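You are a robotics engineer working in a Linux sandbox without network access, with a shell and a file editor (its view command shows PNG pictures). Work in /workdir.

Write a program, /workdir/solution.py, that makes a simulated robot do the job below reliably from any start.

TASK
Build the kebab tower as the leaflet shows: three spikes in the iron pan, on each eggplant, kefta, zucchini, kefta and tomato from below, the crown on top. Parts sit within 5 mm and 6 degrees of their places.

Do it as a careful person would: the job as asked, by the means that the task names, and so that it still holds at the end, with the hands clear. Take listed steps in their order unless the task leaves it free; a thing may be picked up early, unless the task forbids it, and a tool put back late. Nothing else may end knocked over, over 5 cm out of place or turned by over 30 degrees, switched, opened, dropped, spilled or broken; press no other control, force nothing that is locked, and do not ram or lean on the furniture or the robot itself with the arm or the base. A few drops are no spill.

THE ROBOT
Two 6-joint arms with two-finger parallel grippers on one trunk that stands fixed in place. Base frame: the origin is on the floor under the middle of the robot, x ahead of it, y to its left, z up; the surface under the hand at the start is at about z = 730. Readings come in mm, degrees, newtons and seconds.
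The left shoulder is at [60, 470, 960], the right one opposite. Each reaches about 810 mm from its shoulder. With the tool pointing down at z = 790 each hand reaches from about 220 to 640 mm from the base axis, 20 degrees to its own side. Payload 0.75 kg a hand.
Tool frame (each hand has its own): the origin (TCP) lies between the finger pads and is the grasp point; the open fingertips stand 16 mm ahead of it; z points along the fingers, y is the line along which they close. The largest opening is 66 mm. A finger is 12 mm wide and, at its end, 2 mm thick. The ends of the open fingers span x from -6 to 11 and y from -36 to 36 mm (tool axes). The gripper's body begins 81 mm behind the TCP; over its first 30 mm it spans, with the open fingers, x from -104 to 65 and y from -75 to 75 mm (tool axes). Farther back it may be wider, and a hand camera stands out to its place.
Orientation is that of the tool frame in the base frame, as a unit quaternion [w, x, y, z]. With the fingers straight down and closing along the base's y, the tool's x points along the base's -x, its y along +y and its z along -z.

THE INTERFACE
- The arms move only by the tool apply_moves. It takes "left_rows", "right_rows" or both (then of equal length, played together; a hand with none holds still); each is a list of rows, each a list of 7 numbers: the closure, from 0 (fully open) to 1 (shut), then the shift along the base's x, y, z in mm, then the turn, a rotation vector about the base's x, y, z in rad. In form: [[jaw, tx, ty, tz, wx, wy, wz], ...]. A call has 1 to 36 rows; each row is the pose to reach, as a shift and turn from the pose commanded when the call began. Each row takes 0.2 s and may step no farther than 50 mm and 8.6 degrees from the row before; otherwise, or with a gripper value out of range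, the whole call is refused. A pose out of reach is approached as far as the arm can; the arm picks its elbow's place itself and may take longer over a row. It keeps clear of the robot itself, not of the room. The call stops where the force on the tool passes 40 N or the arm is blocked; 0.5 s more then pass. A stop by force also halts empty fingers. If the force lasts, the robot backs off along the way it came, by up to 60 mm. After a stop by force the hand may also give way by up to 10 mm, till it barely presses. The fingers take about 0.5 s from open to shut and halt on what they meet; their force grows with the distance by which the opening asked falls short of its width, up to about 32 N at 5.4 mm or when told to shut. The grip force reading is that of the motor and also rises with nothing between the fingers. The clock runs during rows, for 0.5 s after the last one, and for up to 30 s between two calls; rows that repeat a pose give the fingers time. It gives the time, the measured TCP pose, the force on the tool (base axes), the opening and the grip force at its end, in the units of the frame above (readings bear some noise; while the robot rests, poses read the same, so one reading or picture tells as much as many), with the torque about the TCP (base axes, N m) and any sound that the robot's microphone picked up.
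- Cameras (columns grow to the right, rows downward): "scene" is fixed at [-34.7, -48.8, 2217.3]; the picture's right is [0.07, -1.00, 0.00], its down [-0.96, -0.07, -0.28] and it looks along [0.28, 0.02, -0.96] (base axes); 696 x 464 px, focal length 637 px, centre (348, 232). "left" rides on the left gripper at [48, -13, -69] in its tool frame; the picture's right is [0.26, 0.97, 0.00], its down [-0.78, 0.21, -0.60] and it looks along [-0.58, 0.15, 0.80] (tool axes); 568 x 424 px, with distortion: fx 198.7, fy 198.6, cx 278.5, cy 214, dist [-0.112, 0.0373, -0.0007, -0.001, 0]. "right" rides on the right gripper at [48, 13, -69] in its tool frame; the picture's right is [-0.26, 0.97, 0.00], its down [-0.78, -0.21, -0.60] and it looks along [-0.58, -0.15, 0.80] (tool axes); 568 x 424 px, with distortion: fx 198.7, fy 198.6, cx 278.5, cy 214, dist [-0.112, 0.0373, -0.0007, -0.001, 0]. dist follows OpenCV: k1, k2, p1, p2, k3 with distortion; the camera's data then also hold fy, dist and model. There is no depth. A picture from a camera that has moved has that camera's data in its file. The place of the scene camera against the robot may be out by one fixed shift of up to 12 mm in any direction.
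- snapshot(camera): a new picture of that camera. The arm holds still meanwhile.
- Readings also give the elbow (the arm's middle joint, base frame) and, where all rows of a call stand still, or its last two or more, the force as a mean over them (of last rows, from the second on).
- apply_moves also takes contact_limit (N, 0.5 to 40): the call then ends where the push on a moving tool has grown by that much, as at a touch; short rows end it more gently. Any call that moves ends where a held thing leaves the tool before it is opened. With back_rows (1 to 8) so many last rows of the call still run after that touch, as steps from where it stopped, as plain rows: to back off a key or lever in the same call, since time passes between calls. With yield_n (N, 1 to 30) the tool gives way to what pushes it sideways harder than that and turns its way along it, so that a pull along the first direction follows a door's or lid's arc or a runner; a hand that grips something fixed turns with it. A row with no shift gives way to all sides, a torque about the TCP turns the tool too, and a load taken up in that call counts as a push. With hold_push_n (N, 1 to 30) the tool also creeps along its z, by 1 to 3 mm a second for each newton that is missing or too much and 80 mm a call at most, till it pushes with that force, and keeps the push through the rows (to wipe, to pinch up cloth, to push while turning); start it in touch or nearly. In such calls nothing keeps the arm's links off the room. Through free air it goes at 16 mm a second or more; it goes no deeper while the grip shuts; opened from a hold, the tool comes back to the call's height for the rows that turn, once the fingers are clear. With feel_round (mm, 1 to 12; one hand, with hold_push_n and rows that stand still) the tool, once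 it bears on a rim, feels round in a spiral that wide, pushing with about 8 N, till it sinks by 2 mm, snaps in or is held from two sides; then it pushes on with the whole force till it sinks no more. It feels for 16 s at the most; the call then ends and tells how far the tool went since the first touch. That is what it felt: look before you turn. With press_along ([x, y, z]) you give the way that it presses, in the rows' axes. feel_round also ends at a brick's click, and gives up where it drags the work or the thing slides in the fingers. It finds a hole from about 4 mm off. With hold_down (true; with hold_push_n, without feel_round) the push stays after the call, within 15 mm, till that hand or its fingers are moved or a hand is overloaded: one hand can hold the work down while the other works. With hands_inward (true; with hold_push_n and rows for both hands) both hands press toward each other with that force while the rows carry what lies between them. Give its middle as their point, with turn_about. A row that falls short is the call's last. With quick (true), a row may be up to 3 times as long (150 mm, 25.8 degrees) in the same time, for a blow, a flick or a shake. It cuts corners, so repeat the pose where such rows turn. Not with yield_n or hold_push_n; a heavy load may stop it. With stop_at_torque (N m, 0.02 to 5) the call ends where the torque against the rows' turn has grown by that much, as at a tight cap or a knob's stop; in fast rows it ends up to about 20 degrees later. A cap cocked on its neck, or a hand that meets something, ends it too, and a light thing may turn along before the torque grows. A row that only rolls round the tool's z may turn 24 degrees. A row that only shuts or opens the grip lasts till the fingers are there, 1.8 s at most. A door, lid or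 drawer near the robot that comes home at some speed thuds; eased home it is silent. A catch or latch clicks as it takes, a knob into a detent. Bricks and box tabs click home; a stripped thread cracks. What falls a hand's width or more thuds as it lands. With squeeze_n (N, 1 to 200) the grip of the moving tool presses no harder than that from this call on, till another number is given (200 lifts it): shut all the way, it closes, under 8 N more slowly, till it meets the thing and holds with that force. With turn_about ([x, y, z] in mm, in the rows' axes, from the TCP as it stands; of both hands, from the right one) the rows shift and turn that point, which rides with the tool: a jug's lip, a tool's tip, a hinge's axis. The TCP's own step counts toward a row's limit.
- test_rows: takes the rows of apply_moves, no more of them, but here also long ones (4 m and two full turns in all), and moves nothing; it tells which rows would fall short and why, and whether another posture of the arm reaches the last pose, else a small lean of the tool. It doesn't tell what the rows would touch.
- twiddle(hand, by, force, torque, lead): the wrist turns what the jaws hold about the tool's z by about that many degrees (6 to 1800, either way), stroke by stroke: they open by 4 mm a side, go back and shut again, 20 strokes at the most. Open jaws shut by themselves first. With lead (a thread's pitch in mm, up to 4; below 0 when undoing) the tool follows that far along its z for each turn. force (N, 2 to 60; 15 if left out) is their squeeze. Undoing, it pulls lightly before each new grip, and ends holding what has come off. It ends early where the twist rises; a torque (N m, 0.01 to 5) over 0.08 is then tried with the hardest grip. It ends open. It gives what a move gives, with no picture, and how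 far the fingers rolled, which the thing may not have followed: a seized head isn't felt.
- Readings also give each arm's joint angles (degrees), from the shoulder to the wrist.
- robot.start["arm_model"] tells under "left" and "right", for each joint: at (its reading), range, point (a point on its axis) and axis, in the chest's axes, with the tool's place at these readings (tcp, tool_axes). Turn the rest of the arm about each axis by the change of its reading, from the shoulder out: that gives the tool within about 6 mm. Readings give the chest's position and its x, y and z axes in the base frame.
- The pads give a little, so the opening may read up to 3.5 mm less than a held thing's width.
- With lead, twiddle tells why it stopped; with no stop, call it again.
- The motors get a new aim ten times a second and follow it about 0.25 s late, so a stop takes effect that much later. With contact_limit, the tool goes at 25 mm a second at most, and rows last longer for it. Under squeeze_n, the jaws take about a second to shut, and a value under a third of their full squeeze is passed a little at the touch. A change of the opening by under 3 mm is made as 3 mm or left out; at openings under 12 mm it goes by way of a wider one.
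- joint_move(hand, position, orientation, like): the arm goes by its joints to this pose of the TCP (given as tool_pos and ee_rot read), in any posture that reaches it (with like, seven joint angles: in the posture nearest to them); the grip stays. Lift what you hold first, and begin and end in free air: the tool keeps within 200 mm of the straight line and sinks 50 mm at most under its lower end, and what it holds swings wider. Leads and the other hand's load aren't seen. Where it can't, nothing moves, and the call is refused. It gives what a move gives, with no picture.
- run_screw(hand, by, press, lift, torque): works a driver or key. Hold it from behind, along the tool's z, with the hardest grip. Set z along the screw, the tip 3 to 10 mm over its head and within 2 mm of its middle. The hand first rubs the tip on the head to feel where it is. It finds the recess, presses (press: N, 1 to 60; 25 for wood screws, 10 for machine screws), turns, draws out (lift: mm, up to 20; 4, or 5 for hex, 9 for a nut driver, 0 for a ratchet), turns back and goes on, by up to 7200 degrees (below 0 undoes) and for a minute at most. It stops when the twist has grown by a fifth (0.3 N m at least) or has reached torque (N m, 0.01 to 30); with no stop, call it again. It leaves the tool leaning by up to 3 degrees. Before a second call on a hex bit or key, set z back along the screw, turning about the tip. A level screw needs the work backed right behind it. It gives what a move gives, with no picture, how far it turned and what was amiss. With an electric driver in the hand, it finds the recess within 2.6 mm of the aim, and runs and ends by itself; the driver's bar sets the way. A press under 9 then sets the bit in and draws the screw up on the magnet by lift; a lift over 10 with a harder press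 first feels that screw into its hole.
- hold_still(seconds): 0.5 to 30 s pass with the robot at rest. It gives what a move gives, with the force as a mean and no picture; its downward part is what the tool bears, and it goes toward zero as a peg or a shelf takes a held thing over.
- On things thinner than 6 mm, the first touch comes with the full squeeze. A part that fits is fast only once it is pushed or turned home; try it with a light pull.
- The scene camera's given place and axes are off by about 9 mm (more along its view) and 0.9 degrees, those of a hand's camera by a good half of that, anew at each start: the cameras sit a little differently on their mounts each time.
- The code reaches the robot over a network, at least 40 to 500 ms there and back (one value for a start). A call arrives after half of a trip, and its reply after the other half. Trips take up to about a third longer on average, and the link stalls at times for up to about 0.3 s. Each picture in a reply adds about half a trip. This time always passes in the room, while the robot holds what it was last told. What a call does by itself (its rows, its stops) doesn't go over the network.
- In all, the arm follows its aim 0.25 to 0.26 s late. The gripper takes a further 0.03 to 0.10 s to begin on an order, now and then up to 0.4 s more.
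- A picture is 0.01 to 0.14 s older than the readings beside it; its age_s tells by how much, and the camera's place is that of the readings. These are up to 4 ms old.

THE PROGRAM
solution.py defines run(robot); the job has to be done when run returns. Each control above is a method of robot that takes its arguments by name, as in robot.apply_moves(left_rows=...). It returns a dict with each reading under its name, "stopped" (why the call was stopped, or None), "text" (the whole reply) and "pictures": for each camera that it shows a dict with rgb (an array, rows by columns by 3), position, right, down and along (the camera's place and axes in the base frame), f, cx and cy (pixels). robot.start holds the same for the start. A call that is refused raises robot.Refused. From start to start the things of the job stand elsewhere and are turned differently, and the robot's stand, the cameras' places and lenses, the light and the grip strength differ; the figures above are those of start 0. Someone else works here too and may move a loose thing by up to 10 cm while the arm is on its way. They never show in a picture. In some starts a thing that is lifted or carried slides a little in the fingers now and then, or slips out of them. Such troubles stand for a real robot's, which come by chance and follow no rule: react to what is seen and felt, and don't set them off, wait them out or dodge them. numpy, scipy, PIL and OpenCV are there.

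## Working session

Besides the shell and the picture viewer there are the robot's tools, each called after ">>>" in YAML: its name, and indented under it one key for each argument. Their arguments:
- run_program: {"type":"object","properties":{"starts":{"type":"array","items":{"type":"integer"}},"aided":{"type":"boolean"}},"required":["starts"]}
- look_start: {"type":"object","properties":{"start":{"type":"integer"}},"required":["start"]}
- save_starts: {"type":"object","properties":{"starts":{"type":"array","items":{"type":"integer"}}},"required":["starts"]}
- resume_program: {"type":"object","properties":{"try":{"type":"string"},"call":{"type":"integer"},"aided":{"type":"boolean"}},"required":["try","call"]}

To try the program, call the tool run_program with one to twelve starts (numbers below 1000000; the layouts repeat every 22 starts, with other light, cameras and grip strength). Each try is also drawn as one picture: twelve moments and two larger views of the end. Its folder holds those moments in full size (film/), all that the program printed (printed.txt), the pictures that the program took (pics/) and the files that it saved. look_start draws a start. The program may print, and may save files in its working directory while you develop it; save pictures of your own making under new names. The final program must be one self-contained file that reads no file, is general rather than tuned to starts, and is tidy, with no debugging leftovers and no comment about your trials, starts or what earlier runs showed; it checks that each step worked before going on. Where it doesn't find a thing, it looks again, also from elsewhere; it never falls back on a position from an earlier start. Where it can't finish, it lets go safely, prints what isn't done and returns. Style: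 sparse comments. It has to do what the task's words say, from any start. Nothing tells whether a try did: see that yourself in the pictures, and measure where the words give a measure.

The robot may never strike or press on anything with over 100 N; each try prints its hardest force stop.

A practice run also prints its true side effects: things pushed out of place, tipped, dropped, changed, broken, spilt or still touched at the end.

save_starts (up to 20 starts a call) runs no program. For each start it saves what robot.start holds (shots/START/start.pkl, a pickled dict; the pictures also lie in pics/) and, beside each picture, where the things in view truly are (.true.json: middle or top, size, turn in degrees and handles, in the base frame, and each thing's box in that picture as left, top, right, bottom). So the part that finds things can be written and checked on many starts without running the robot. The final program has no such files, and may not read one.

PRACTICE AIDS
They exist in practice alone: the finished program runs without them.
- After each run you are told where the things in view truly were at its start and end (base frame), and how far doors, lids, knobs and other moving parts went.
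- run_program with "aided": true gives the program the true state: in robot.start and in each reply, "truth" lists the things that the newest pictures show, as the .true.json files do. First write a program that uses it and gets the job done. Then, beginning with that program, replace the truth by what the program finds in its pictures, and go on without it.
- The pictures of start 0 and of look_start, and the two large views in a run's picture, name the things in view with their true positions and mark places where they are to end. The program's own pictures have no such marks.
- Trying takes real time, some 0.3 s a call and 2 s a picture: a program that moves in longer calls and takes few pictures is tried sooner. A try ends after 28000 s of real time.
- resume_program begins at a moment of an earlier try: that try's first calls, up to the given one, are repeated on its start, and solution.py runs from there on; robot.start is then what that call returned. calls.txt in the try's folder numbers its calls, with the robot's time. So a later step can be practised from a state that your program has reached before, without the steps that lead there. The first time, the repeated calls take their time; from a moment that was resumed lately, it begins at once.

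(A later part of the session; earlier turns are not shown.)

View /workdir/v/a.png

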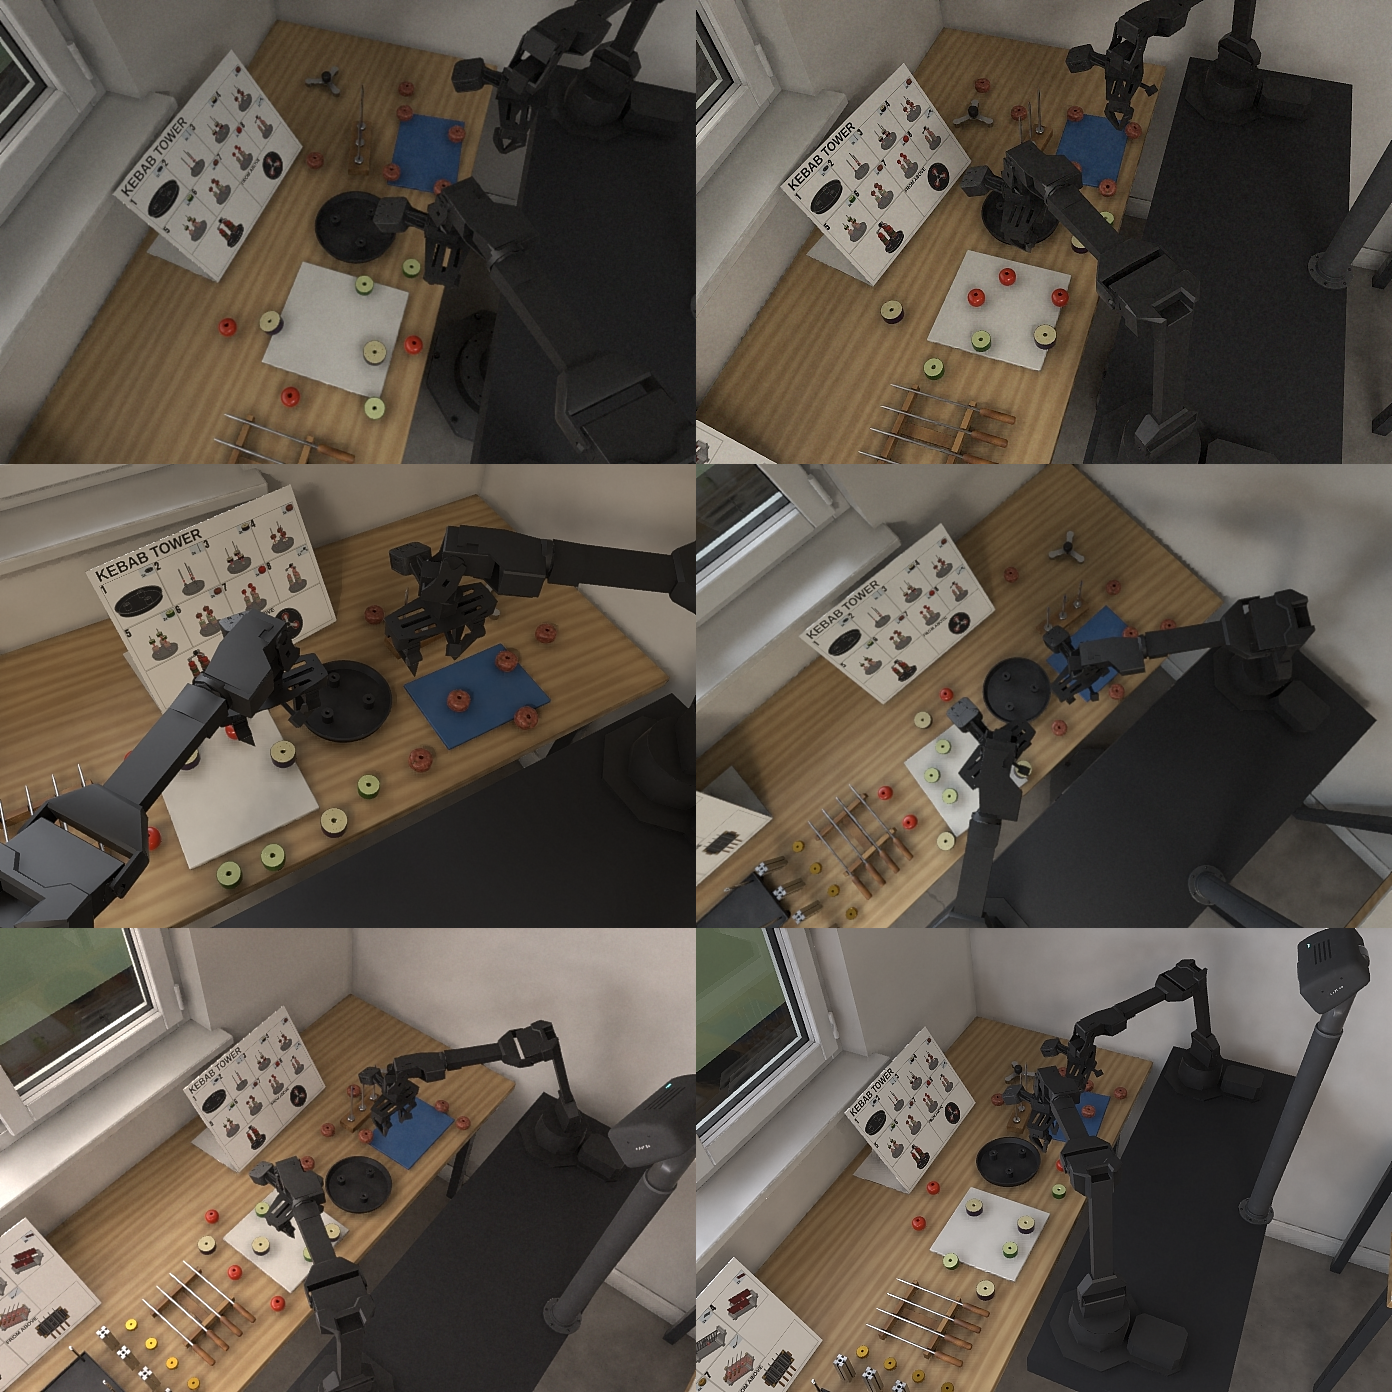

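View /workdir/v/b.png

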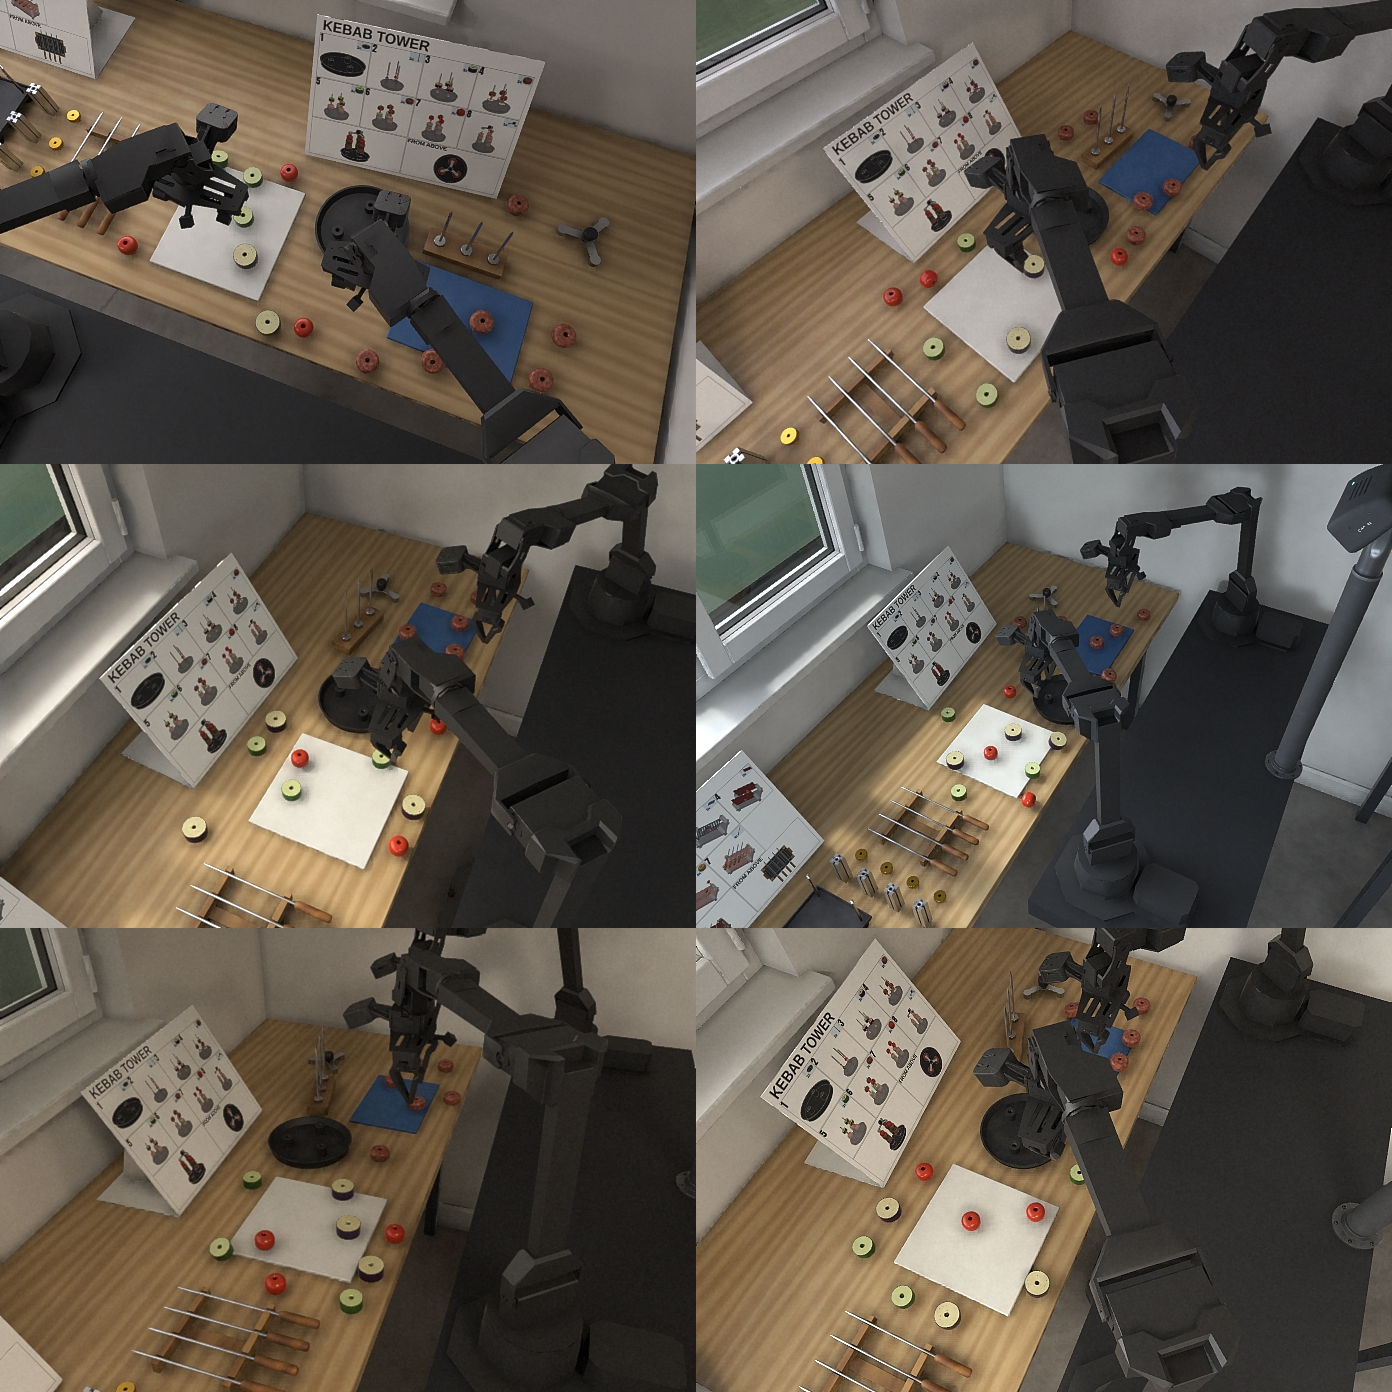

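```bash
cd /workdir; cat > solution.py <<'EOF'
import time, pickle, os, sys
import numpy as np
from scipy.spatial.transform import Rotation as Ro

def rot(q): return Ro.from_quat([q[1],q[2],q[3],q[0]])
def run(robot):
    print(os.getcwd(), os.listdir('.'), sys.path, sys.version, dir(robot))
    s=robot.start
    print(s.keys())
    t=time.time()
    r=robot.apply_moves(left_rows=[[0,0,20*i,0,0,0,0] for i in range(1,9)], right_rows=[[0,10*i,-10*i,0,0,0,0] for i in range(1,9)])
    print(time.time()-t, r.keys(), r['text'], type(r['pictures']), list(r['pictures'].keys()))
    t=time.time()
    r=robot.apply_moves(right_rows=[[0,10*i,0,0,0,0,0] for i in range(1,9)])
    print(time.time()-t, r.keys(), r['text'], list(r['pictures'].keys()))
    t=time.time()
    r=robot.hold_still(seconds=0.5)
    print(time.time()-t, r.keys(), r['text'], list(r.get('pictures',{}).keys()))
    t=time.time()
    r=robot.snapshot(camera='right')
    print(time.time()-t, r.keys(), r['text'], list(r['pictures'].keys()), r.get('truth'))
    t=time.time()
    r=robot.snapshot(camera='scene')
    print(time.time()-t, r.keys(), r['text'], list(r['pictures'].keys()), r.get('truth'))
    t=time.time()
    r=robot.test_rows(right_rows=[[0,500,0,0,0,0,0]])
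    print(time.time()-t, r)
    t=time.time()
    r=robot.test_rows(right_rows=[[0,100,0,0,0,0,0]])
    print(time.time()-t, r)
EOF
```

```text
(no output)
```

>>> run_program:
  starts: [0]
  aided: true

```text
start 0: the program ran to its end; ended at 6 s after 7 calls; force stops 0; side effects: none; picture: runs/002_start0/film.png
truly, at the start (base frame, mm): iron drip pan middle [496.0, 5.0, 745.0], turned -81.0 degrees; steel spike middle [571.0, -156.0, 820.0], turned -81.0 degrees; steel spike middle [579.0, -211.0, 820.0], turned -81.0 degrees; steel spike middle [588.0, -265.0, 820.0], turned -81.0 degrees; eggplant round middle [303.0, 396.0, 746.0], turned 58.0 degrees; eggplant round middle [320.0, 110.0, 741.0], turned -89.0 degrees; eggplant round middle [365.0, 247.0, 749.0], turned 28.0 degrees; kefta patty middle [293.0, -132.0, 746.0], turned 128.0 degrees; kefta patty middle [352.0, -449.0, 742.0], turned 75.0 degrees; kefta patty middle [333.0, -47.0, 742.0], turned -134.0 degrees; zucchini round middle [479.0, 328.0, 748.0], turned -91.0 degrees; zucchini round middle [635.0, 355.0, 740.0], turned -5.0 degrees; zucchini round middle [278.0, 25.0, 740.0], turned 161.0 degrees; kefta patty middle [269.0, -271.0, 742.0], turned 27.0 degrees; kefta patty middle [473.0, -423.0, 742.0], turned -164.0 degrees; kefta patty middle [342.0, -338.0, 750.0], turned -169.0 degrees
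truly, at the end (base frame, mm): iron drip pan middle [496.0, 5.0, 745.0], turned -81.0 degrees; steel spike middle [571.0, -156.0, 820.0], turned -81.0 degrees; steel spike middle [579.0, -211.0, 820.0], turned -81.0 degrees; steel spike middle [588.0, -265.0, 820.0], turned -81.0 degrees; eggplant round middle [303.0, 396.0, 746.0], turned 58.0 degrees; eggplant round middle [320.0, 110.0, 741.0], turned -89.0 degrees; eggplant round middle [365.0, 247.0, 749.0], turned 28.0 degrees; kefta patty middle [293.0, -132.0, 746.0], turned 128.0 degrees; kefta patty middle [352.0, -449.0, 742.0], turned 75.0 degrees; kefta patty middle [333.0, -47.0, 742.0], turned -134.0 degrees; zucchini round middle [479.0, 328.0, 748.0], turned -91.0 degrees; zucchini round middle [635.0, 355.0, 740.0], turned -5.0 degrees; zucchini round middle [278.0, 25.0, 740.0], turned 161.0 degrees; kefta patty middle [269.0, -271.0, 742.0], turned 27.0 degrees; kefta patty middle [473.0, -423.0, 742.0], turned -164.0 degrees; kefta patty middle [342.0, -338.0, 750.0], turned -169.0 degrees
he arm is stretched; short by 41.0 mm and 0.0 degrees; no clear posture reaches the last pose from here; it does with the tool turned by [21.0, -21.0, 0.0] degrees about the base axes)', 'truth': [{'name': 'iron drip pan', 'centre': [496.0, 5.0, 745.0], 'size': [192.0, 192.0, 30.0], 'yaw': -81.0, 'tilt': 0, 'foot_top_z': [730.0, 760.0]}, {'name': 'steel spike', 'centre': [571.0, -156.0, 820.0], 'size': [22.0, 22.0, 172.0], 'yaw': -81.0, 'tilt': 0, 'foot_top_z': [734.0, 906.0]}, {'name': 'steel spike', 'centre': [579.0, -211.0, 820.0], 'size': [22.0, 22.0, 172.0], 'yaw': -81.0, 'tilt': 0, 'foot_top_z': [734.0, 906.0]}, {'name': 'steel spike', 'centre': [588.0, -265.0, 820.0], 'size': [22.0, 22.0, 172.0], 'yaw':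 -81.0, 'tilt': 0, 'foot_top_z': [734.0, 906.0]}, {'name': 'eggplant round', 'centre': [303.0, 396.0, 746.0], 'size': [47.0, 47.0, 22.0], 'yaw': 58.0, 'tilt': 13, 'foot_top_z': [728.0, 763.0]}, {'name': 'eggplant round', 'centre': [320.0, 110.0, 741.0], 'size': [47.0, 47.0, 22.0], 'yaw': -89.0, 'tilt': 0, 'foot_top_z': [730.0, 752.0]}, {'name': 'eggplant round', 'centre': [365.0, 247.0, 749.0], 'size': [47.0, 47.0, 22.0], 'yaw': 28.0, 'tilt': 0, 'foot_top_z': [738.0, 760.0]}, {'name': 'kefta patty', 'centre': [293.0, -132.0, 746.0], 'size': [44.0, 44.0, 24.0], 'yaw': 128.0, 'tilt': 20, 'foot_top_z': [725.0, 768.0]}, {'name': 'kefta patty', 'centre': [352.0, -449.0, 742.0], 'size': [44.0, 44.0, 24.0], 'yaw': 75.0, 'tilt': 0, 'foot_top_z': [730.0, 754.0]}, {'name': 'kefta patty', 'centre': [333.0, -47.0, 742.0], 'size': [44.0, 44.0, 24.0], 'yaw': -134.0, 'tilt': 0, 'foot_top_z': [730.0, 754.0]}, {'name': 'zucchini round', 'centre': [479.0, 328.0, 748.0], 'size': [40.0, 40.0, 20.0], 'yaw': -91.0, 'tilt': 0, 'foot_top_z': [738.0, 758.0]}, {'name': 'zucchini round', 'centre': [635.0, 355.0, 740.0], 'size': [40.0, 40.0, 20.0], 'yaw': -5.0, 'tilt': 0, 'foot_top_z': [730.0, 750.0]}, {'name': 'zucchini round', 'centre': [278.0, 25.0, 740.0], 'size': [40.0, 40.0, 20.0], 'yaw': 161.0, 'tilt': 0, 'foot_top_z': [730.0, 750.0]}, {'name': 'kefta patty', 'centre': [269.0, -271.0, 742.0], 'size': [44.0, 44.0, 24.0], 'yaw': 27.0, 'tilt': 0, 'foot_top_z': [730.0, 754.0]}, {'name': 'kefta patty', 'centre': [473.0, -423.0, 742.0], 'size': [44.0, 44.0, 24.0], 'yaw': -164.0, 'tilt': 0, 'foot_top_z': [730.0, 754.0]}, {'name': 'kefta patty', 'centre': [342.0, -338.0, 750.0], 'size': [44.0, 44.0, 24.0], 'yaw': -169.0, 'tilt': 0, 'foot_top_z': [738.0, 762.0]}], 'pictures': {}}
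```

>>> look_start:
  start: 3

```text
time: 0.0
left_tool_pos: [317.8, 154.8, 1031.5]
left_ee_rot: [-0.004, 0.002, 1.0, 0.006]
left_force: [0.2, -0.7, 0.7]
left_moment: [-0.02, 0.01, 0.01]
left_grip_width: 66.0
left_grip_force: 0.0
left_joint angles: [50.7, 10.0, 0.0, 82.7, 0.0, 88.2, 50.5]
left_elbow: [130.0, 384.0, 1245.3]
right_tool_pos: [385.0, -160.2, 976.1]
right_ee_rot: [-0.004, -0.003, 1.0, -0.005]
right_force: [0.3, 0.1, -0.6]
right_moment: [-0.01, 0.0, 0.01]
right_grip_width: 66.0
right_grip_force: 0.0
right_joint angles: [43.7, 19.3, 0.0, 79.8, -0.1, 81.7, 43.4]
right_elbow: [171.9, -363.1, 1222.9]
chest position: [0.1, 0.1, 960.0]
chest axes: [[1.0, 0.0, 0.0], [0.0, 1.0, 0.0], [0.0, 0.0, 1.0]]
pictures: runs/003_start3/pics/000_scene.png, runs/003_start3/pics/000_right.png, runs/003_start3/pics/000_left.png
```

```bash
cd /workdir; ls -R runs/002_start0; cut -c1-900 runs/002_start0/printed.txt | grep -v -E "elbow|moment|chest|grip" ; cat runs/002_start0/calls.txt | cut -c1-300
```

```text
runs/002_start0:
calls.txt
film
film.png
pics
printed.txt
solution.py

runs/002_start0/film:
00_0s.png
01_0s.png
02_5s.png
03_5s.png
04_5s.png
05_5s.png
06_6s.png
07_6s.png
08_6s.png
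09_6s.png
10_6s.png
11_6s.png

runs/002_start0/pics:
000_left.json
000_left.png
000_right.json
000_right.png
000_scene.json
000_scene.png
005_right.json
005_right.png
006_scene.json
006_scene.png
left_tool_pos: [359.4, 371.1, 1021.7]
left_ee_rot: [-0.01, -0.001, 1.0, 0.003]
left_force: [6.4, -1.6, 2.2]
left_joint angles: [18.2, -7.0, 0.0, 105.3, 0.1, 82.8, 18.2]
right_tool_pos: [362.5, -140.2, 998.9]
right_ee_rot: [-0.011, -0.002, 1.0, -0.012]
right_force: [4.9, 6.9, 0.7]
right_joint angles: [47.5, 19.3, 0.0, 75.5, 0.0, 87.1, 47.3]
left joints allow a turn about the tool's z of: [190.0, -150.0]
right joints allow a turn about the tool's z of: [120.0, -220.0]
left_tool_pos: [358.3, 371.5, 1021.4]
left_ee_rot: [-0.011, 0.0, 1.0, 0.003]
left_force: [5.8, -2.8, 2.3]
left_joint angles: [18.2, -7.1, 0.0, 105.6, 0.1, 82.8, 18.2]
right_tool_pos: [440.6, -140.9, 1005.4]
right_ee_rot: [-0.005, -0.002, 1.0, -0.004]
right_force: [-7.4, -5.5, -2.5]
right_joint angles: [40.8, 31.3, 0.0, 55.0, 0.1, 94.5, 40.6]
right joints allow a turn about the tool's z of: [130.0, -210.0]
left_tool_pos: [358.2, 371.5, 1021.3]
left_ee_rot: [-0.011, 0.0, 1.0, 0.003]
left_force: [4.8, -1.9, 1.6]
left_mean force: [5.2, -2.01, 1.69]
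left_joint angles: [18.2, -7.2, 0.0, 105.6, 0.1, 82.8, 18.2]
right_tool_pos: [440.9, -140.6, 1005.3]
right_ee_rot: [-0.005, -0.002, 1.0, -0.004]
right_force: [-7.2, -5.6, -3.2]
right_mean force: [-7.06, -5.89, -3.05]
right_joint angles: [40.8, 31.4, 0.0, 54.9, 0.1, 94.6, 40.6]
1.2677664756774902 dict_keys(['stopped', 'text', 'taken', 'truth', 'pictures']) taken ['right'] [{'name': 'iron drip pan', 'centre': [496.0, 5.0, 745.0], 'size': [192.0, 192.0, 30.0], 'yaw': -81.0, 'tilt': 0, 'foot_top_z': [730.0, 760.0]}, {'name': 'steel spike', 'centre': [571.0, -156.0, 820.0], 'size': [22.0, 22.0, 172.0], 'yaw': -81.0, 'tilt': 0, 'foot_top_z': [734.0, 906.0]}, {'name': 'steel spike', 'centre': [579.0, -211.0, 820.0], 'size': [22.0, 22.0, 172.0], 'yaw': -81.0, 'tilt': 0, 'foot_top_z': [734.0, 906.0]}, {'name': 'steel spike', 'centre': [588.0, -265.0, 820.0], 'size': [22.0, 22.0, 172.0], 'yaw': -81.0, 'tilt': 0, 'foot_top_z': [734.0, 906.0]}, {'name': 'eggplant round', 'centre': [303.0, 396.0, 746.0], 'size': [47.0, 47.0, 22.0], 'yaw': 58.0, 'tilt': 13, 'foot_top_z': [728.0, 763.0]}, {'name': 'eggplant round', 'centre': [320.0, 110.0, 741.0], 'size': [47.0, 47.0, 22.0],
0.6991522312164307 dict_keys(['stopped', 'text', 'taken', 'truth', 'pictures']) taken ['scene'] [{'name': 'iron drip pan', 'centre': [496.0, 5.0, 745.0], 'size': [192.0, 192.0, 30.0], 'yaw': -81.0, 'tilt': 0, 'foot_top_z': [730.0, 760.0]}, {'name': 'steel spike', 'centre': [571.0, -156.0, 820.0], 'size': [22.0, 22.0, 172.0], 'yaw': -81.0, 'tilt': 0, 'foot_top_z': [734.0, 906.0]}, {'name': 'steel spike', 'centre': [579.0, -211.0, 820.0], 'size': [22.0, 22.0, 172.0], 'yaw': -81.0, 'tilt': 0, 'foot_top_z': [734.0, 906.0]}, {'name': 'steel spike', 'centre': [588.0, -265.0, 820.0], 'size': [22.0, 22.0, 172.0], 'yaw': -81.0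, 'tilt': 0, 'foot_top_z': [734.0, 906.0]}, {'name': 'eggplant round', 'centre': [303.0, 396.0, 746.0], 'size': [47.0, 47.0, 22.0], 'yaw': 58.0, 'tilt': 13, 'foot_top_z': [728.0, 763.0]}, {'name': 'eggplant round', 'centre': [320.0, 110.0, 741.0], 'size': [47.0, 47.0, 22.0],
0.442310094833374 {'stopped': None, 'text': 'right hand would fall short: row 1 (row 1: the arm is stretched; short by 441.0 mm and 0.0 degrees; no clear posture reaches the last pose from here)', 'right hand would fall short': 'row 1 (row 1: the arm is stretched; short by 441.0 mm and 0.0 degrees; no clear posture reaches the last pose from here)', 'truth': [{'name': 'iron drip pan', 'centre': [496.0, 5.0, 745.0], 'size': [192.0, 192.0, 30.0], 'yaw': -81.0, 'tilt': 0, 'foot_top_z': [730.0, 760.0]}, {'name': 'steel spike', 'centre': [571.0, -156.0, 820.0], 'size': [22.0, 22.0, 172.0], 'yaw': -81.0, 'tilt': 0, 'foot_top_z': [734.0, 906.0]}, {'name': 'steel spike', 'centre': [579.0, -211.0, 820.0], 'size': [22.0, 22.0, 172.0], 'yaw': -81.0, 'tilt': 0, 'foot_top_z': [734.0, 906.0]}, {'name': 'steel spike', 'centre': [588.0, -265.0, 820.0], 'size': [22.0, 22.0, 172.0], 'yaw': -81.0, 'tilt': 
0.26645612716674805 {'stopped': None, 'text': 'right hand would fall short: row 1 (row 1: the arm is stretched; short by 41.0 mm and 0.0 degrees; no clear posture reaches the last pose from here; it does with the tool turned by [21.0, -21.0, 0.0] degrees about the base axes)', 'right hand would fall short': 'row 1 (row 1: the arm is stretched; short by 41.0 mm and 0.0 degrees; no clear posture reaches the last pose from here; it does with the tool turned by [21.0, -21.0, 0.0] degrees about the base axes)', 'truth': [{'name': 'iron drip pan', 'centre': [496.0, 5.0, 745.0], 'size': [192.0, 192.0, 30.0], 'yaw': -81.0, 'tilt':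 0, 'foot_top_z': [730.0, 760.0]}, {'name': 'steel spike', 'centre': [571.0, -156.0, 820.0], 'size': [22.0, 22.0, 172.0], 'yaw': -81.0, 'tilt': 0, 'foot_top_z': [734.0, 906.0]}, {'name': 'steel spike', 'centre': [579.0, -211.0, 820.0], 'size': [22.0, 22.0, 172.0], 'yaw'
1 2.2 s apply_moves
2 4.4 s apply_moves
3 5.5 s hold_still
4 5.6 s snapshot
5 5.7 s snapshot
6 5.9 s test_rows
7 6.0 s test_rows
```

View /workdir/runs/002_start0/film.png

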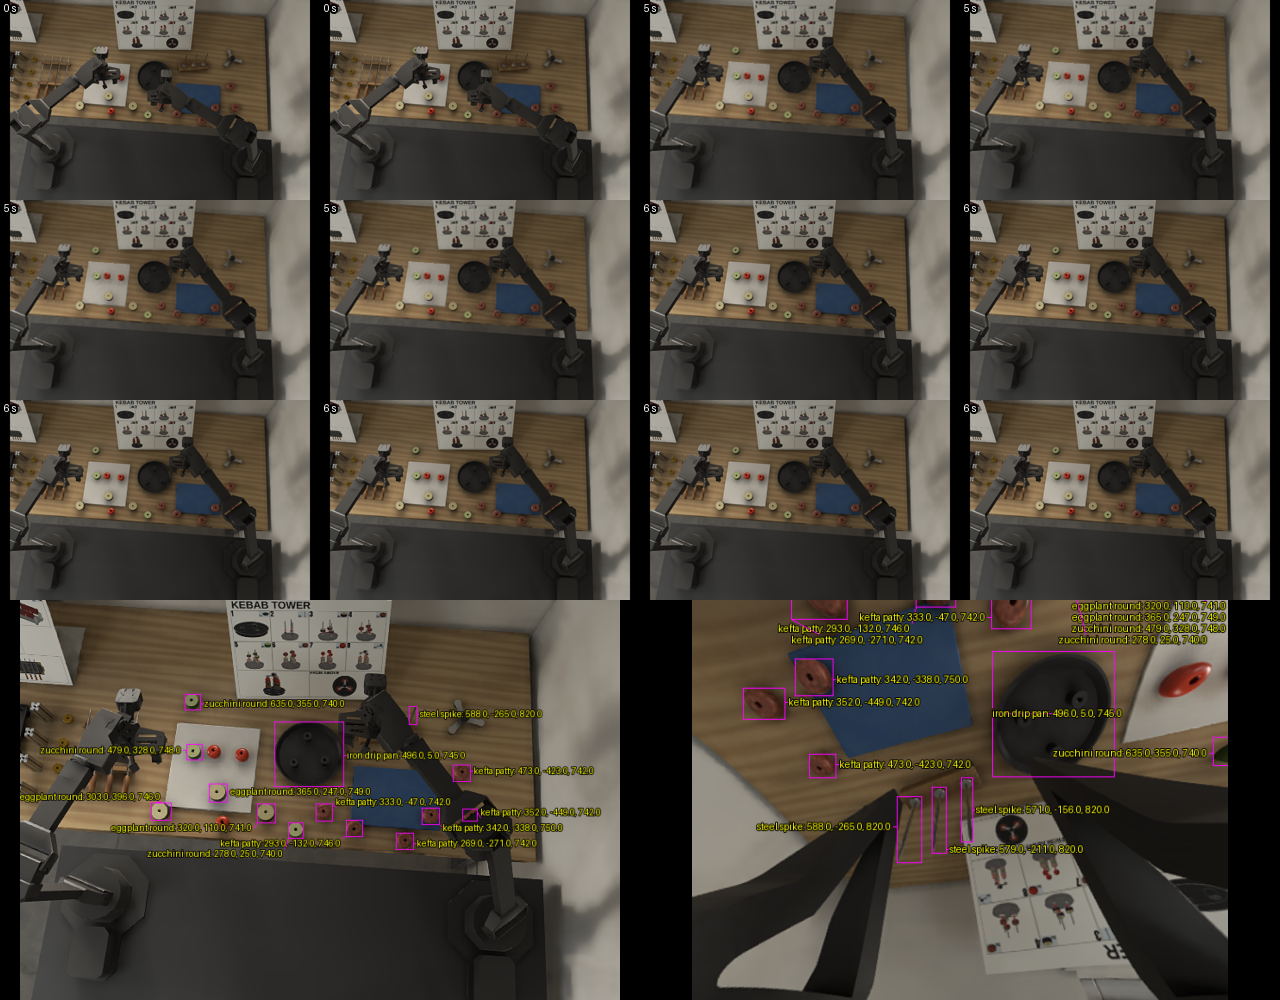

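View /workdir/runs/003_start3/pics/000_scene.png

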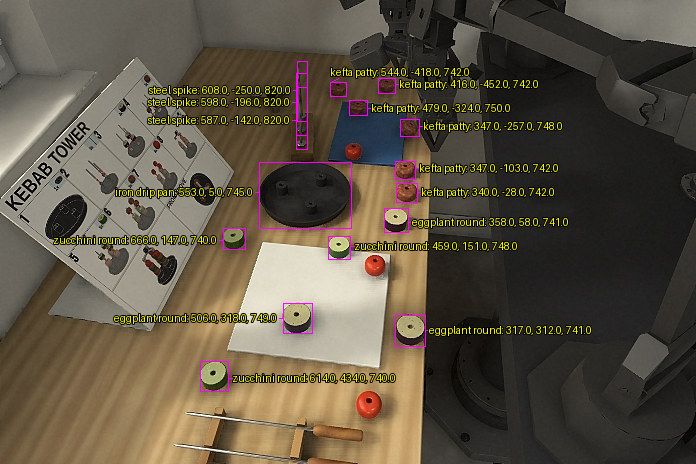

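```bash
cd /workdir; mkdir -p dev; cat > dev/lib0.py <<'EOF'
import numpy as np, pickle, time
from scipy.spatial.transform import Rotation as Ro
SH={'left':np.array([60,470,960.]),'right':np.array([60,-470,960.])}
def frame(az,tilt,roll=0):
    a,t=np.radians(az),np.radians(tilt)
    z=np.array([np.sin(t)*np.cos(a),np.sin(t)*np.sin(a),-np.cos(t)]); y=np.array([-np.sin(a),np.cos(a),0])
    return np.c_[np.cross(y,z),y,z]@Ro.from_rotvec([0,0,np.radians(roll)]).as_matrix()
def qm(q): return Ro.from_quat([q[1],q[2],q[3],q[0]]).as_matrix()
def radial(h,p):
    d=np.array(p)-SH[h]; return np.degrees(np.arctan2(d[1],d[0]))
class Bot:
    def __init__(s,robot):
        s.r=robot; s.last=robot.start; s.jaw={'left':0,'right':0}; s.log=[]; s.n=0
        s.log.append(('start',{k:v for k,v in robot.start.items()}))
        if 'left_tool_pos' not in s.last: s.last=robot.hold_still(seconds=0.5)
    def pose(s,h): return np.array(s.last[h+'_tool_pos']),qm(s.last[h+'_ee_rot'])
    def call(s,**k):
        r=s.r.apply_moves(**k); s.last=r
        if r['stopped']: print('STOP',r['stopped'])
        return r
    def goto(s,h,p,R=None,step=35,rest=1,**k):
        p0,R0=s.pose(h); R=R0 if R is None else R
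        d=np.array(p)-p0; w=Ro.from_matrix(R@R0.T).as_rotvec()
        n=max(1,int(np.ceil(max(np.linalg.norm(d)/step,np.degrees(np.linalg.norm(w))/6))))
        n=min(n,36-rest)
        rows=[[s.jaw[h],*(d*i/n),*(w*i/n)] for i in range(1,n+1)]
        rows+=[rows[-1]]*rest
        r=s.call(**{h+'_rows':[[float(x) for x in row] for row in rows]},**k)
        p1,R1=s.pose(h)
        print(h,'goto',np.round(p,1),'err',np.round(p1-p,1),np.round(np.degrees(Ro.from_matrix(R1@R.T).as_rotvec()),1),'F',r[h+'_force'],'q',r[h+'_joint angles'])
        return r
    def shift(s,h,d,n=1,rest=1,w=(0,0,0),**k):
        p0,_=s.pose(h)
        rows=[[s.jaw[h],*(np.array(d)*i/n),*(np.array(w)*i/n)] for i in range(1,n+1)]; rows+=[rows[-1]]*rest
        r=s.call(**{h+'_rows':[[float(x) for x in row] for row in rows]},**k)
        print(h,'shift',np.round(d,1),'got',np.round(s.pose(h)[0]-p0,1),'at',s.pose(h)[0],'F',r[h+'_force'],'w',r[h+'_grip_width'])
        return r
    def grip(s,h,j,**k):
        s.jaw[h]=j; r=s.call(**{h+'_rows':[[j,0,0,0,0,0,0]]*3},**k)
        print(h,'grip',j,r[h+'_grip_width'],r[h+'_grip_force']); return r
    def snap(s,c,tag=''):
        r=s.r.snapshot(camera=c); p=r['pictures'][c]
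        s.log.append((tag,dict(cam=c,pic=p,read={k:v for k,v in s.last.items() if k not in('pictures','truth')},truth=r.get('truth'))))
        s.truth=r.get('truth')
        return p
    def save(s): pickle.dump(s.log,open('log.pkl','wb'))
EOF
cat > solution.py <<'EOF'
import sys; sys.path.insert(0,'/workdir/dev')
from lib0 import *
def run(robot):
    b=Bot(robot)
    try:
        b.goto('left',[380,300,1000],frame(-30,10))
        b.goto('right',[400,-300,1000],frame(25,10))
        b.snap('scene'); b.snap('left'); b.snap('right')
        b.goto('right',[520,-240,880],frame(27,45)); b.snap('right'); b.snap('scene')
        b.goto('right',[555,-225,900],frame(27,55)); b.snap('right')
        b.goto('right',[550,-228,820],frame(27,35)); b.snap('right')
        b.goto('right',[555,-225,790],frame(27,35)); b.snap('right')
        b.goto('right',[500,-260,850],frame(27,35))
        b.goto('right',[590,-440,830],frame(0,20)); b.snap('right')
        b.goto('right',[600,-440,790],frame(0,35)); b.snap('right')
        b.goto('right',[450,-300,900],frame(30,35))
        b.goto('left',[440,90,900],frame(-45,20)); b.snap('left')
        b.goto('left',[470,40,850],frame(-45,30)); b.snap('left')
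        b.goto('left',[490,15,800],frame(-45,35)); b.snap('left')
        b.goto('left',[490,15,900],frame(-45,45)); b.snap('left')
        b.goto('right',[400,-100,900],frame(60,55)); b.snap('right')
        b.goto('right',[340,-70,960],frame(65,55)); b.snap('right'); b.snap('left')
        b.goto('right',[350,-250,960],frame(45,35))
        b.goto('left',[600,60,950],frame(-15,40)); b.snap('left')
        b.snap('scene')
    finally: b.save()
EOF
```

```text
(no output)
```

>>> run_program:
  starts: [0]
  aided: true

```text
start 0: the program ran to its end; ended at 34 s after 37 calls; force stops 0; side effects: none; picture: runs/004_start0/film.png
truly, at the start (base frame, mm): iron drip pan middle [496.0, 5.0, 745.0], turned -81.0 degrees; steel spike middle [571.0, -156.0, 820.0], turned -81.0 degrees; steel spike middle [579.0, -211.0, 820.0], turned -81.0 degrees; steel spike middle [588.0, -265.0, 820.0], turned -81.0 degrees; eggplant round middle [303.0, 396.0, 746.0], turned 58.0 degrees; eggplant round middle [320.0, 110.0, 741.0], turned -89.0 degrees; eggplant round middle [365.0, 247.0, 749.0], turned 28.0 degrees; kefta patty middle [293.0, -132.0, 746.0], turned 128.0 degrees; kefta patty middle [352.0, -449.0, 742.0], turned 75.0 degrees; kefta patty middle [333.0, -47.0, 742.0], turned -134.0 degrees; zucchini round middle [479.0, 328.0, 748.0], turned -91.0 degrees; zucchini round middle [635.0, 355.0, 740.0], turned -5.0 degrees; zucchini round middle [278.0, 25.0, 740.0], turned 161.0 degrees; kefta patty middle [269.0, -271.0, 742.0], turned 27.0 degrees; kefta patty middle [473.0, -423.0, 742.0], turned -164.0 degrees; kefta patty middle [342.0, -338.0, 750.0], turned -169.0 degrees
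truly, at the end (base frame, mm): iron drip pan middle [496.0, 5.0, 745.0], turned -81.0 degrees; steel spike middle [571.0, -156.0, 820.0], turned -81.0 degrees; steel spike middle [579.0, -211.0, 820.0], turned -81.0 degrees; steel spike middle [588.0, -265.0, 820.0], turned -81.0 degrees; eggplant round middle [303.0, 396.0, 746.0], turned 58.0 degrees; eggplant round middle [320.0, 110.0, 741.0], turned -89.0 degrees; eggplant round middle [365.0, 247.0, 749.0], turned 28.0 degrees; kefta patty middle [293.0, -132.0, 746.0], turned 128.0 degrees; kefta patty middle [333.0, -47.0, 742.0], turned -134.0 degrees; zucchini round middle [479.0, 328.0, 748.0], turned -91.0 degrees; zucchini round middle [635.0, 355.0, 740.0], turned -5.0 degrees; zucchini round middle [278.0, 25.0, 740.0], turned 161.0 degrees; kefta patty middle [269.0, -271.0, 742.0], turned 27.0 degrees; kefta patty middle [473.0, -423.0, 742.0], turned -164.0 degrees; kefta patty middle [342.0, -338.0, 750.0], turned -169.0 degrees; small tomato middle [481.0, 270.0, 753.0], turned 172.0 degrees
left goto [ 380  300 1000] err [-0.1 -0.5 -2. ] [-0.   1.1  0.1] F [6.4, -2.8, 1.8] q [27.5, -3.9, 0.0, 107.0, 1.1, 67.8, -2.8]
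right goto [ 400 -300 1000] err [-0.6 -0.9 -1.1] [ 0.2  1.2 -0. ] F [4.5, 2.2, 1.0] q [26.2, -0.9, 0.0, 103.2, 0.5, 68.7, 1.0]
right goto [ 520 -240  880] err [-0.2 -1.2  4.9] [ 0.1 -0.7  0.3] F [-1.3, -1.8, 2.4] q [26.2, 18.0, 0.0, 114.4, 18.6, 2.1, -19.5]
right goto [ 555 -225  900] err [-28.4 -11.7 -13. ] [-3.5  7.1 -0.3] F [-4.0, -2.2, 1.7] q [26.5, 18.8, 0.0, 113.4, 20.6, 0.8, -20.7]
right goto [ 550 -228  820] err [-0.6  1.7  1.1] [ 0.  -0.5  0.2] F [-5.5, -2.9, 1.3] q [26.3, 31.6, 0.0, 100.3, 1.8, 12.8, -2.7]
right goto [ 555 -225  790] err [ 0.2 -1.7  0. ] [-0.2 -0.1  0.1] F [-5.0, -2.3, 2.0] q [26.0, 36.3, 0.0, 98.9, 2.9, 9.8, -3.9]
right goto [ 500 -260  850] err [ 3.2  2.  -8.1] [-0.2  0.6 -0.1] F [5.1, 2.4, -3.5] q [25.1, 21.4, 0.0, 113.2, 5.9, 11.1, -7.2]
right goto [ 590 -440  830] err [-4.4  0.5  7.1] [ 0.  -0.9 -0.1] F [-6.6, -0.8, 1.4] q [3.8, 30.7, 0.0, 92.4, -2.3, 36.1, 5.6]
right goto [ 600 -440  790] err [ 3.1 -1.   4.2] [ 0.  -0.2 -0.1] F [0.2, -0.1, 2.3] q [3.8, 34.8, 0.0, 101.0, -13.3, 9.5, 16.3]
right goto [ 450 -300  900] err [-0.1 -0.9 -7.5] [-0.3  0.9  0.6] F [4.1, 1.8, -3.1] q [20.9, 5.3, 0.0, 125.4, 19.7, 16.6, -27.0]
left goto [440  90 900] err [-1.5  3.5 -1.8] [ 0.1  0.4 -0.3] F [-5.3, 5.1, -0.1] q [44.8, 26.9, 0.0, 85.4, 0.3, 47.9, -0.6]
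left goto [470  40 850] err [-0.7  2.1 -0.1] [ 0.2 -0.3  0.2] F [-5.9, 5.3, 1.7] q [46.7, 36.9, 0.0, 81.2, -2.2, 31.9, 3.2]
left goto [490  15 800] err [ 0.3  2.1 -1.3] [-0.3 -0.  -0.2] F [-5.8, 5.3, 2.7] q [46.7, 46.1, 0.0, 76.8, -2.0, 22.0, 3.1]
left goto [490  15 900] err [  3.6  -4.4 -13.5] [0.8 0.6 0.2] F [7.3, -8.8, -2.1] q [47.2, 36.3, 0.0, 80.6, -5.3, 19.1, 6.5]
right goto [ 400 -100  900] err [ 0.7 -2.7  3.4] [ 0.3 -0.4 -0.5] F [-3.2, -2.0, 1.7] q [41.3, 15.0, 0.0, 121.4, 124.3, 18.1, -136.6]
right goto [340 -70 960] err [ 0.3  1.1 -9.5] [-0.8  0.6  0.3] F [0.8, 0.7, -2.6] q [50.0, 6.7, 0.0, 120.9, 92.6, 12.4, -101.7]
right goto [ 350 -250  960] err [ 1.6  2.  10.8] [ 0.8 -0.6  0.3] F [3.8, 3.7, -2.1] q [33.4, -14.6, 0.0, 130.9, 14.5, 29.1, -22.4]
left goto [600  60 950] err [-1.6 -2.1 11.9] [ 0.1 -1.1 -0.3] F [-9.1, 9.7, -1.8] q [42.6, 46.7, 0.0, 45.3, -22.6, 52.6, 35.2]
```

```bash
cd /workdir; R=$(ls -d runs/* | tail -1); cat $R/printed.txt; ls $R/pics/*.png
```

```text
left goto [ 380  300 1000] err [-0.1 -0.5 -2. ] [-0.   1.1  0.1] F [6.4, -2.8, 1.8] q [27.5, -3.9, 0.0, 107.0, 1.1, 67.8, -2.8]
right goto [ 400 -300 1000] err [-0.6 -0.9 -1.1] [ 0.2  1.2 -0. ] F [4.5, 2.2, 1.0] q [26.2, -0.9, 0.0, 103.2, 0.5, 68.7, 1.0]
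right goto [ 520 -240  880] err [-0.2 -1.2  4.9] [ 0.1 -0.7  0.3] F [-1.3, -1.8, 2.4] q [26.2, 18.0, 0.0, 114.4, 18.6, 2.1, -19.5]
right goto [ 555 -225  900] err [-28.4 -11.7 -13. ] [-3.5  7.1 -0.3] F [-4.0, -2.2, 1.7] q [26.5, 18.8, 0.0, 113.4, 20.6, 0.8, -20.7]
right goto [ 550 -228  820] err [-0.6  1.7  1.1] [ 0.  -0.5  0.2] F [-5.5, -2.9, 1.3] q [26.3, 31.6, 0.0, 100.3, 1.8, 12.8, -2.7]
right goto [ 555 -225  790] err [ 0.2 -1.7  0. ] [-0.2 -0.1  0.1] F [-5.0, -2.3, 2.0] q [26.0, 36.3, 0.0, 98.9, 2.9, 9.8, -3.9]
right goto [ 500 -260  850] err [ 3.2  2.  -8.1] [-0.2  0.6 -0.1] F [5.1, 2.4, -3.5] q [25.1, 21.4, 0.0, 113.2, 5.9, 11.1, -7.2]
right goto [ 590 -440  830] err [-4.4  0.5  7.1] [ 0.  -0.9 -0.1] F [-6.6, -0.8, 1.4] q [3.8, 30.7, 0.0, 92.4, -2.3, 36.1, 5.6]
right goto [ 600 -440  790] err [ 3.1 -1.   4.2] [ 0.  -0.2 -0.1] F [0.2, -0.1, 2.3] q [3.8, 34.8, 0.0, 101.0, -13.3, 9.5, 16.3]
right goto [ 450 -300  900] err [-0.1 -0.9 -7.5] [-0.3  0.9  0.6] F [4.1, 1.8, -3.1] q [20.9, 5.3, 0.0, 125.4, 19.7, 16.6, -27.0]
left goto [440  90 900] err [-1.5  3.5 -1.8] [ 0.1  0.4 -0.3] F [-5.3, 5.1, -0.1] q [44.8, 26.9, 0.0, 85.4, 0.3, 47.9, -0.6]
left goto [470  40 850] err [-0.7  2.1 -0.1] [ 0.2 -0.3  0.2] F [-5.9, 5.3, 1.7] q [46.7, 36.9, 0.0, 81.2, -2.2, 31.9, 3.2]
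left goto [490  15 800] err [ 0.3  2.1 -1.3] [-0.3 -0.  -0.2] F [-5.8, 5.3, 2.7] q [46.7, 46.1, 0.0, 76.8, -2.0, 22.0, 3.1]
left goto [490  15 900] err [  3.6  -4.4 -13.5] [0.8 0.6 0.2] F [7.3, -8.8, -2.1] q [47.2, 36.3, 0.0, 80.6, -5.3, 19.1, 6.5]
right goto [ 400 -100  900] err [ 0.7 -2.7  3.4] [ 0.3 -0.4 -0.5] F [-3.2, -2.0, 1.7] q [41.3, 15.0, 0.0, 121.4, 124.3, 18.1, -136.6]
right goto [340 -70 960] err [ 0.3  1.1 -9.5] [-0.8  0.6  0.3] F [0.8, 0.7, -2.6] q [50.0, 6.7, 0.0, 120.9, 92.6, 12.4, -101.7]
right goto [ 350 -250  960] err [ 1.6  2.  10.8] [ 0.8 -0.6  0.3] F [3.8, 3.7, -2.1] q [33.4, -14.6, 0.0, 130.9, 14.5, 29.1, -22.4]
left goto [600  60 950] err [-1.6 -2.1 11.9] [ 0.1 -1.1 -0.3] F [-9.1, 9.7, -1.8] q [42.6, 46.7, 0.0, 45.3, -22.6, 52.6, 35.2]
runs/004_start0/pics/000_left.png
runs/004_start0/pics/000_right.png
runs/004_start0/pics/000_scene.png
runs/004_start0/pics/003_scene.png
runs/004_start0/pics/004_left.png
runs/004_start0/pics/005_right.png
runs/004_start0/pics/007_right.png
runs/004_start0/pics/008_scene.png
runs/004_start0/pics/010_right.png
runs/004_start0/pics/012_right.png
runs/004_start0/pics/014_right.png
runs/004_start0/pics/018_right.png
runs/004_start0/pics/020_right.png
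runs/004_start0/pics/024_left.png
runs/004_start0/pics/026_left.png
runs/004_start0/pics/029_left.png
runs/004_start0/pics/031_left.png
runs/004_start0/pics/033_right.png
runs/004_start0/pics/036_right.png
runs/004_start0/pics/037_left.png
runs/004_start0/pics/040_left.png
runs/004_start0/pics/041_scene.png
```

```bash
cd /workdir; cat > dev/mont.py <<'EOF'
import sys,cv2,numpy as np,glob,os
def mont(files,out,cols=2,scale=1.0,rot=True,gamma=1.0,labels=None):
    ims=[]
    for i,f in enumerate(files):
        im=cv2.imread(f) if isinstance(f,str) else f
        if rot and im.shape[1]==568: im=im[::-1,::-1].copy()
        im=(255*(im/255.)**gamma).astype(np.uint8)
        im=cv2.resize(im,None,fx=scale,fy=scale,interpolation=cv2.INTER_CUBIC if scale>1 else cv2.INTER_AREA)
        t=labels[i] if labels else (os.path.basename(f) if isinstance(f,str) else '')
        cv2.putText(im,t,(4,14),0,0.45,(0,255,255),1); ims.append(im)
    H=max(i.shape[0] for i in ims); W=max(i.shape[1] for i in ims)
    ims=[cv2.copyMakeBorder(i,0,H-i.shape[0],0,W-i.shape[1],0) for i in ims]
    while len(ims)%cols: ims.append(np.zeros_like(ims[0]))
    cv2.imwrite(out,np.vstack([np.hstack(ims[i:i+cols]) for i in range(0,len(ims),cols)]))
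if __name__=='__main__':
    run,out,cols,scale,gamma=sys.argv[1:6]
    d=sorted(glob.glob(f'/workdir/runs/{run}_*'))[0]
    fs=[glob.glob(f'{d}/pics/{int(n):03d}_*.png')[0] for n in sys.argv[6:]]
    mont(fs,f'/workdir/v/{out}.png',int(cols),float(scale),True,float(gamma))
EOF
python3 dev/mont.py 004 a 2 1.3 0.7 7 10 12 14 18 20;  python3 dev/mont.py 004 b 2 1.3 0.7 24 26 29 31 33 36; python3 dev/mont.py 004 c 2 1.3 0.7 37 40 4 5
```

```text
(no output)
```

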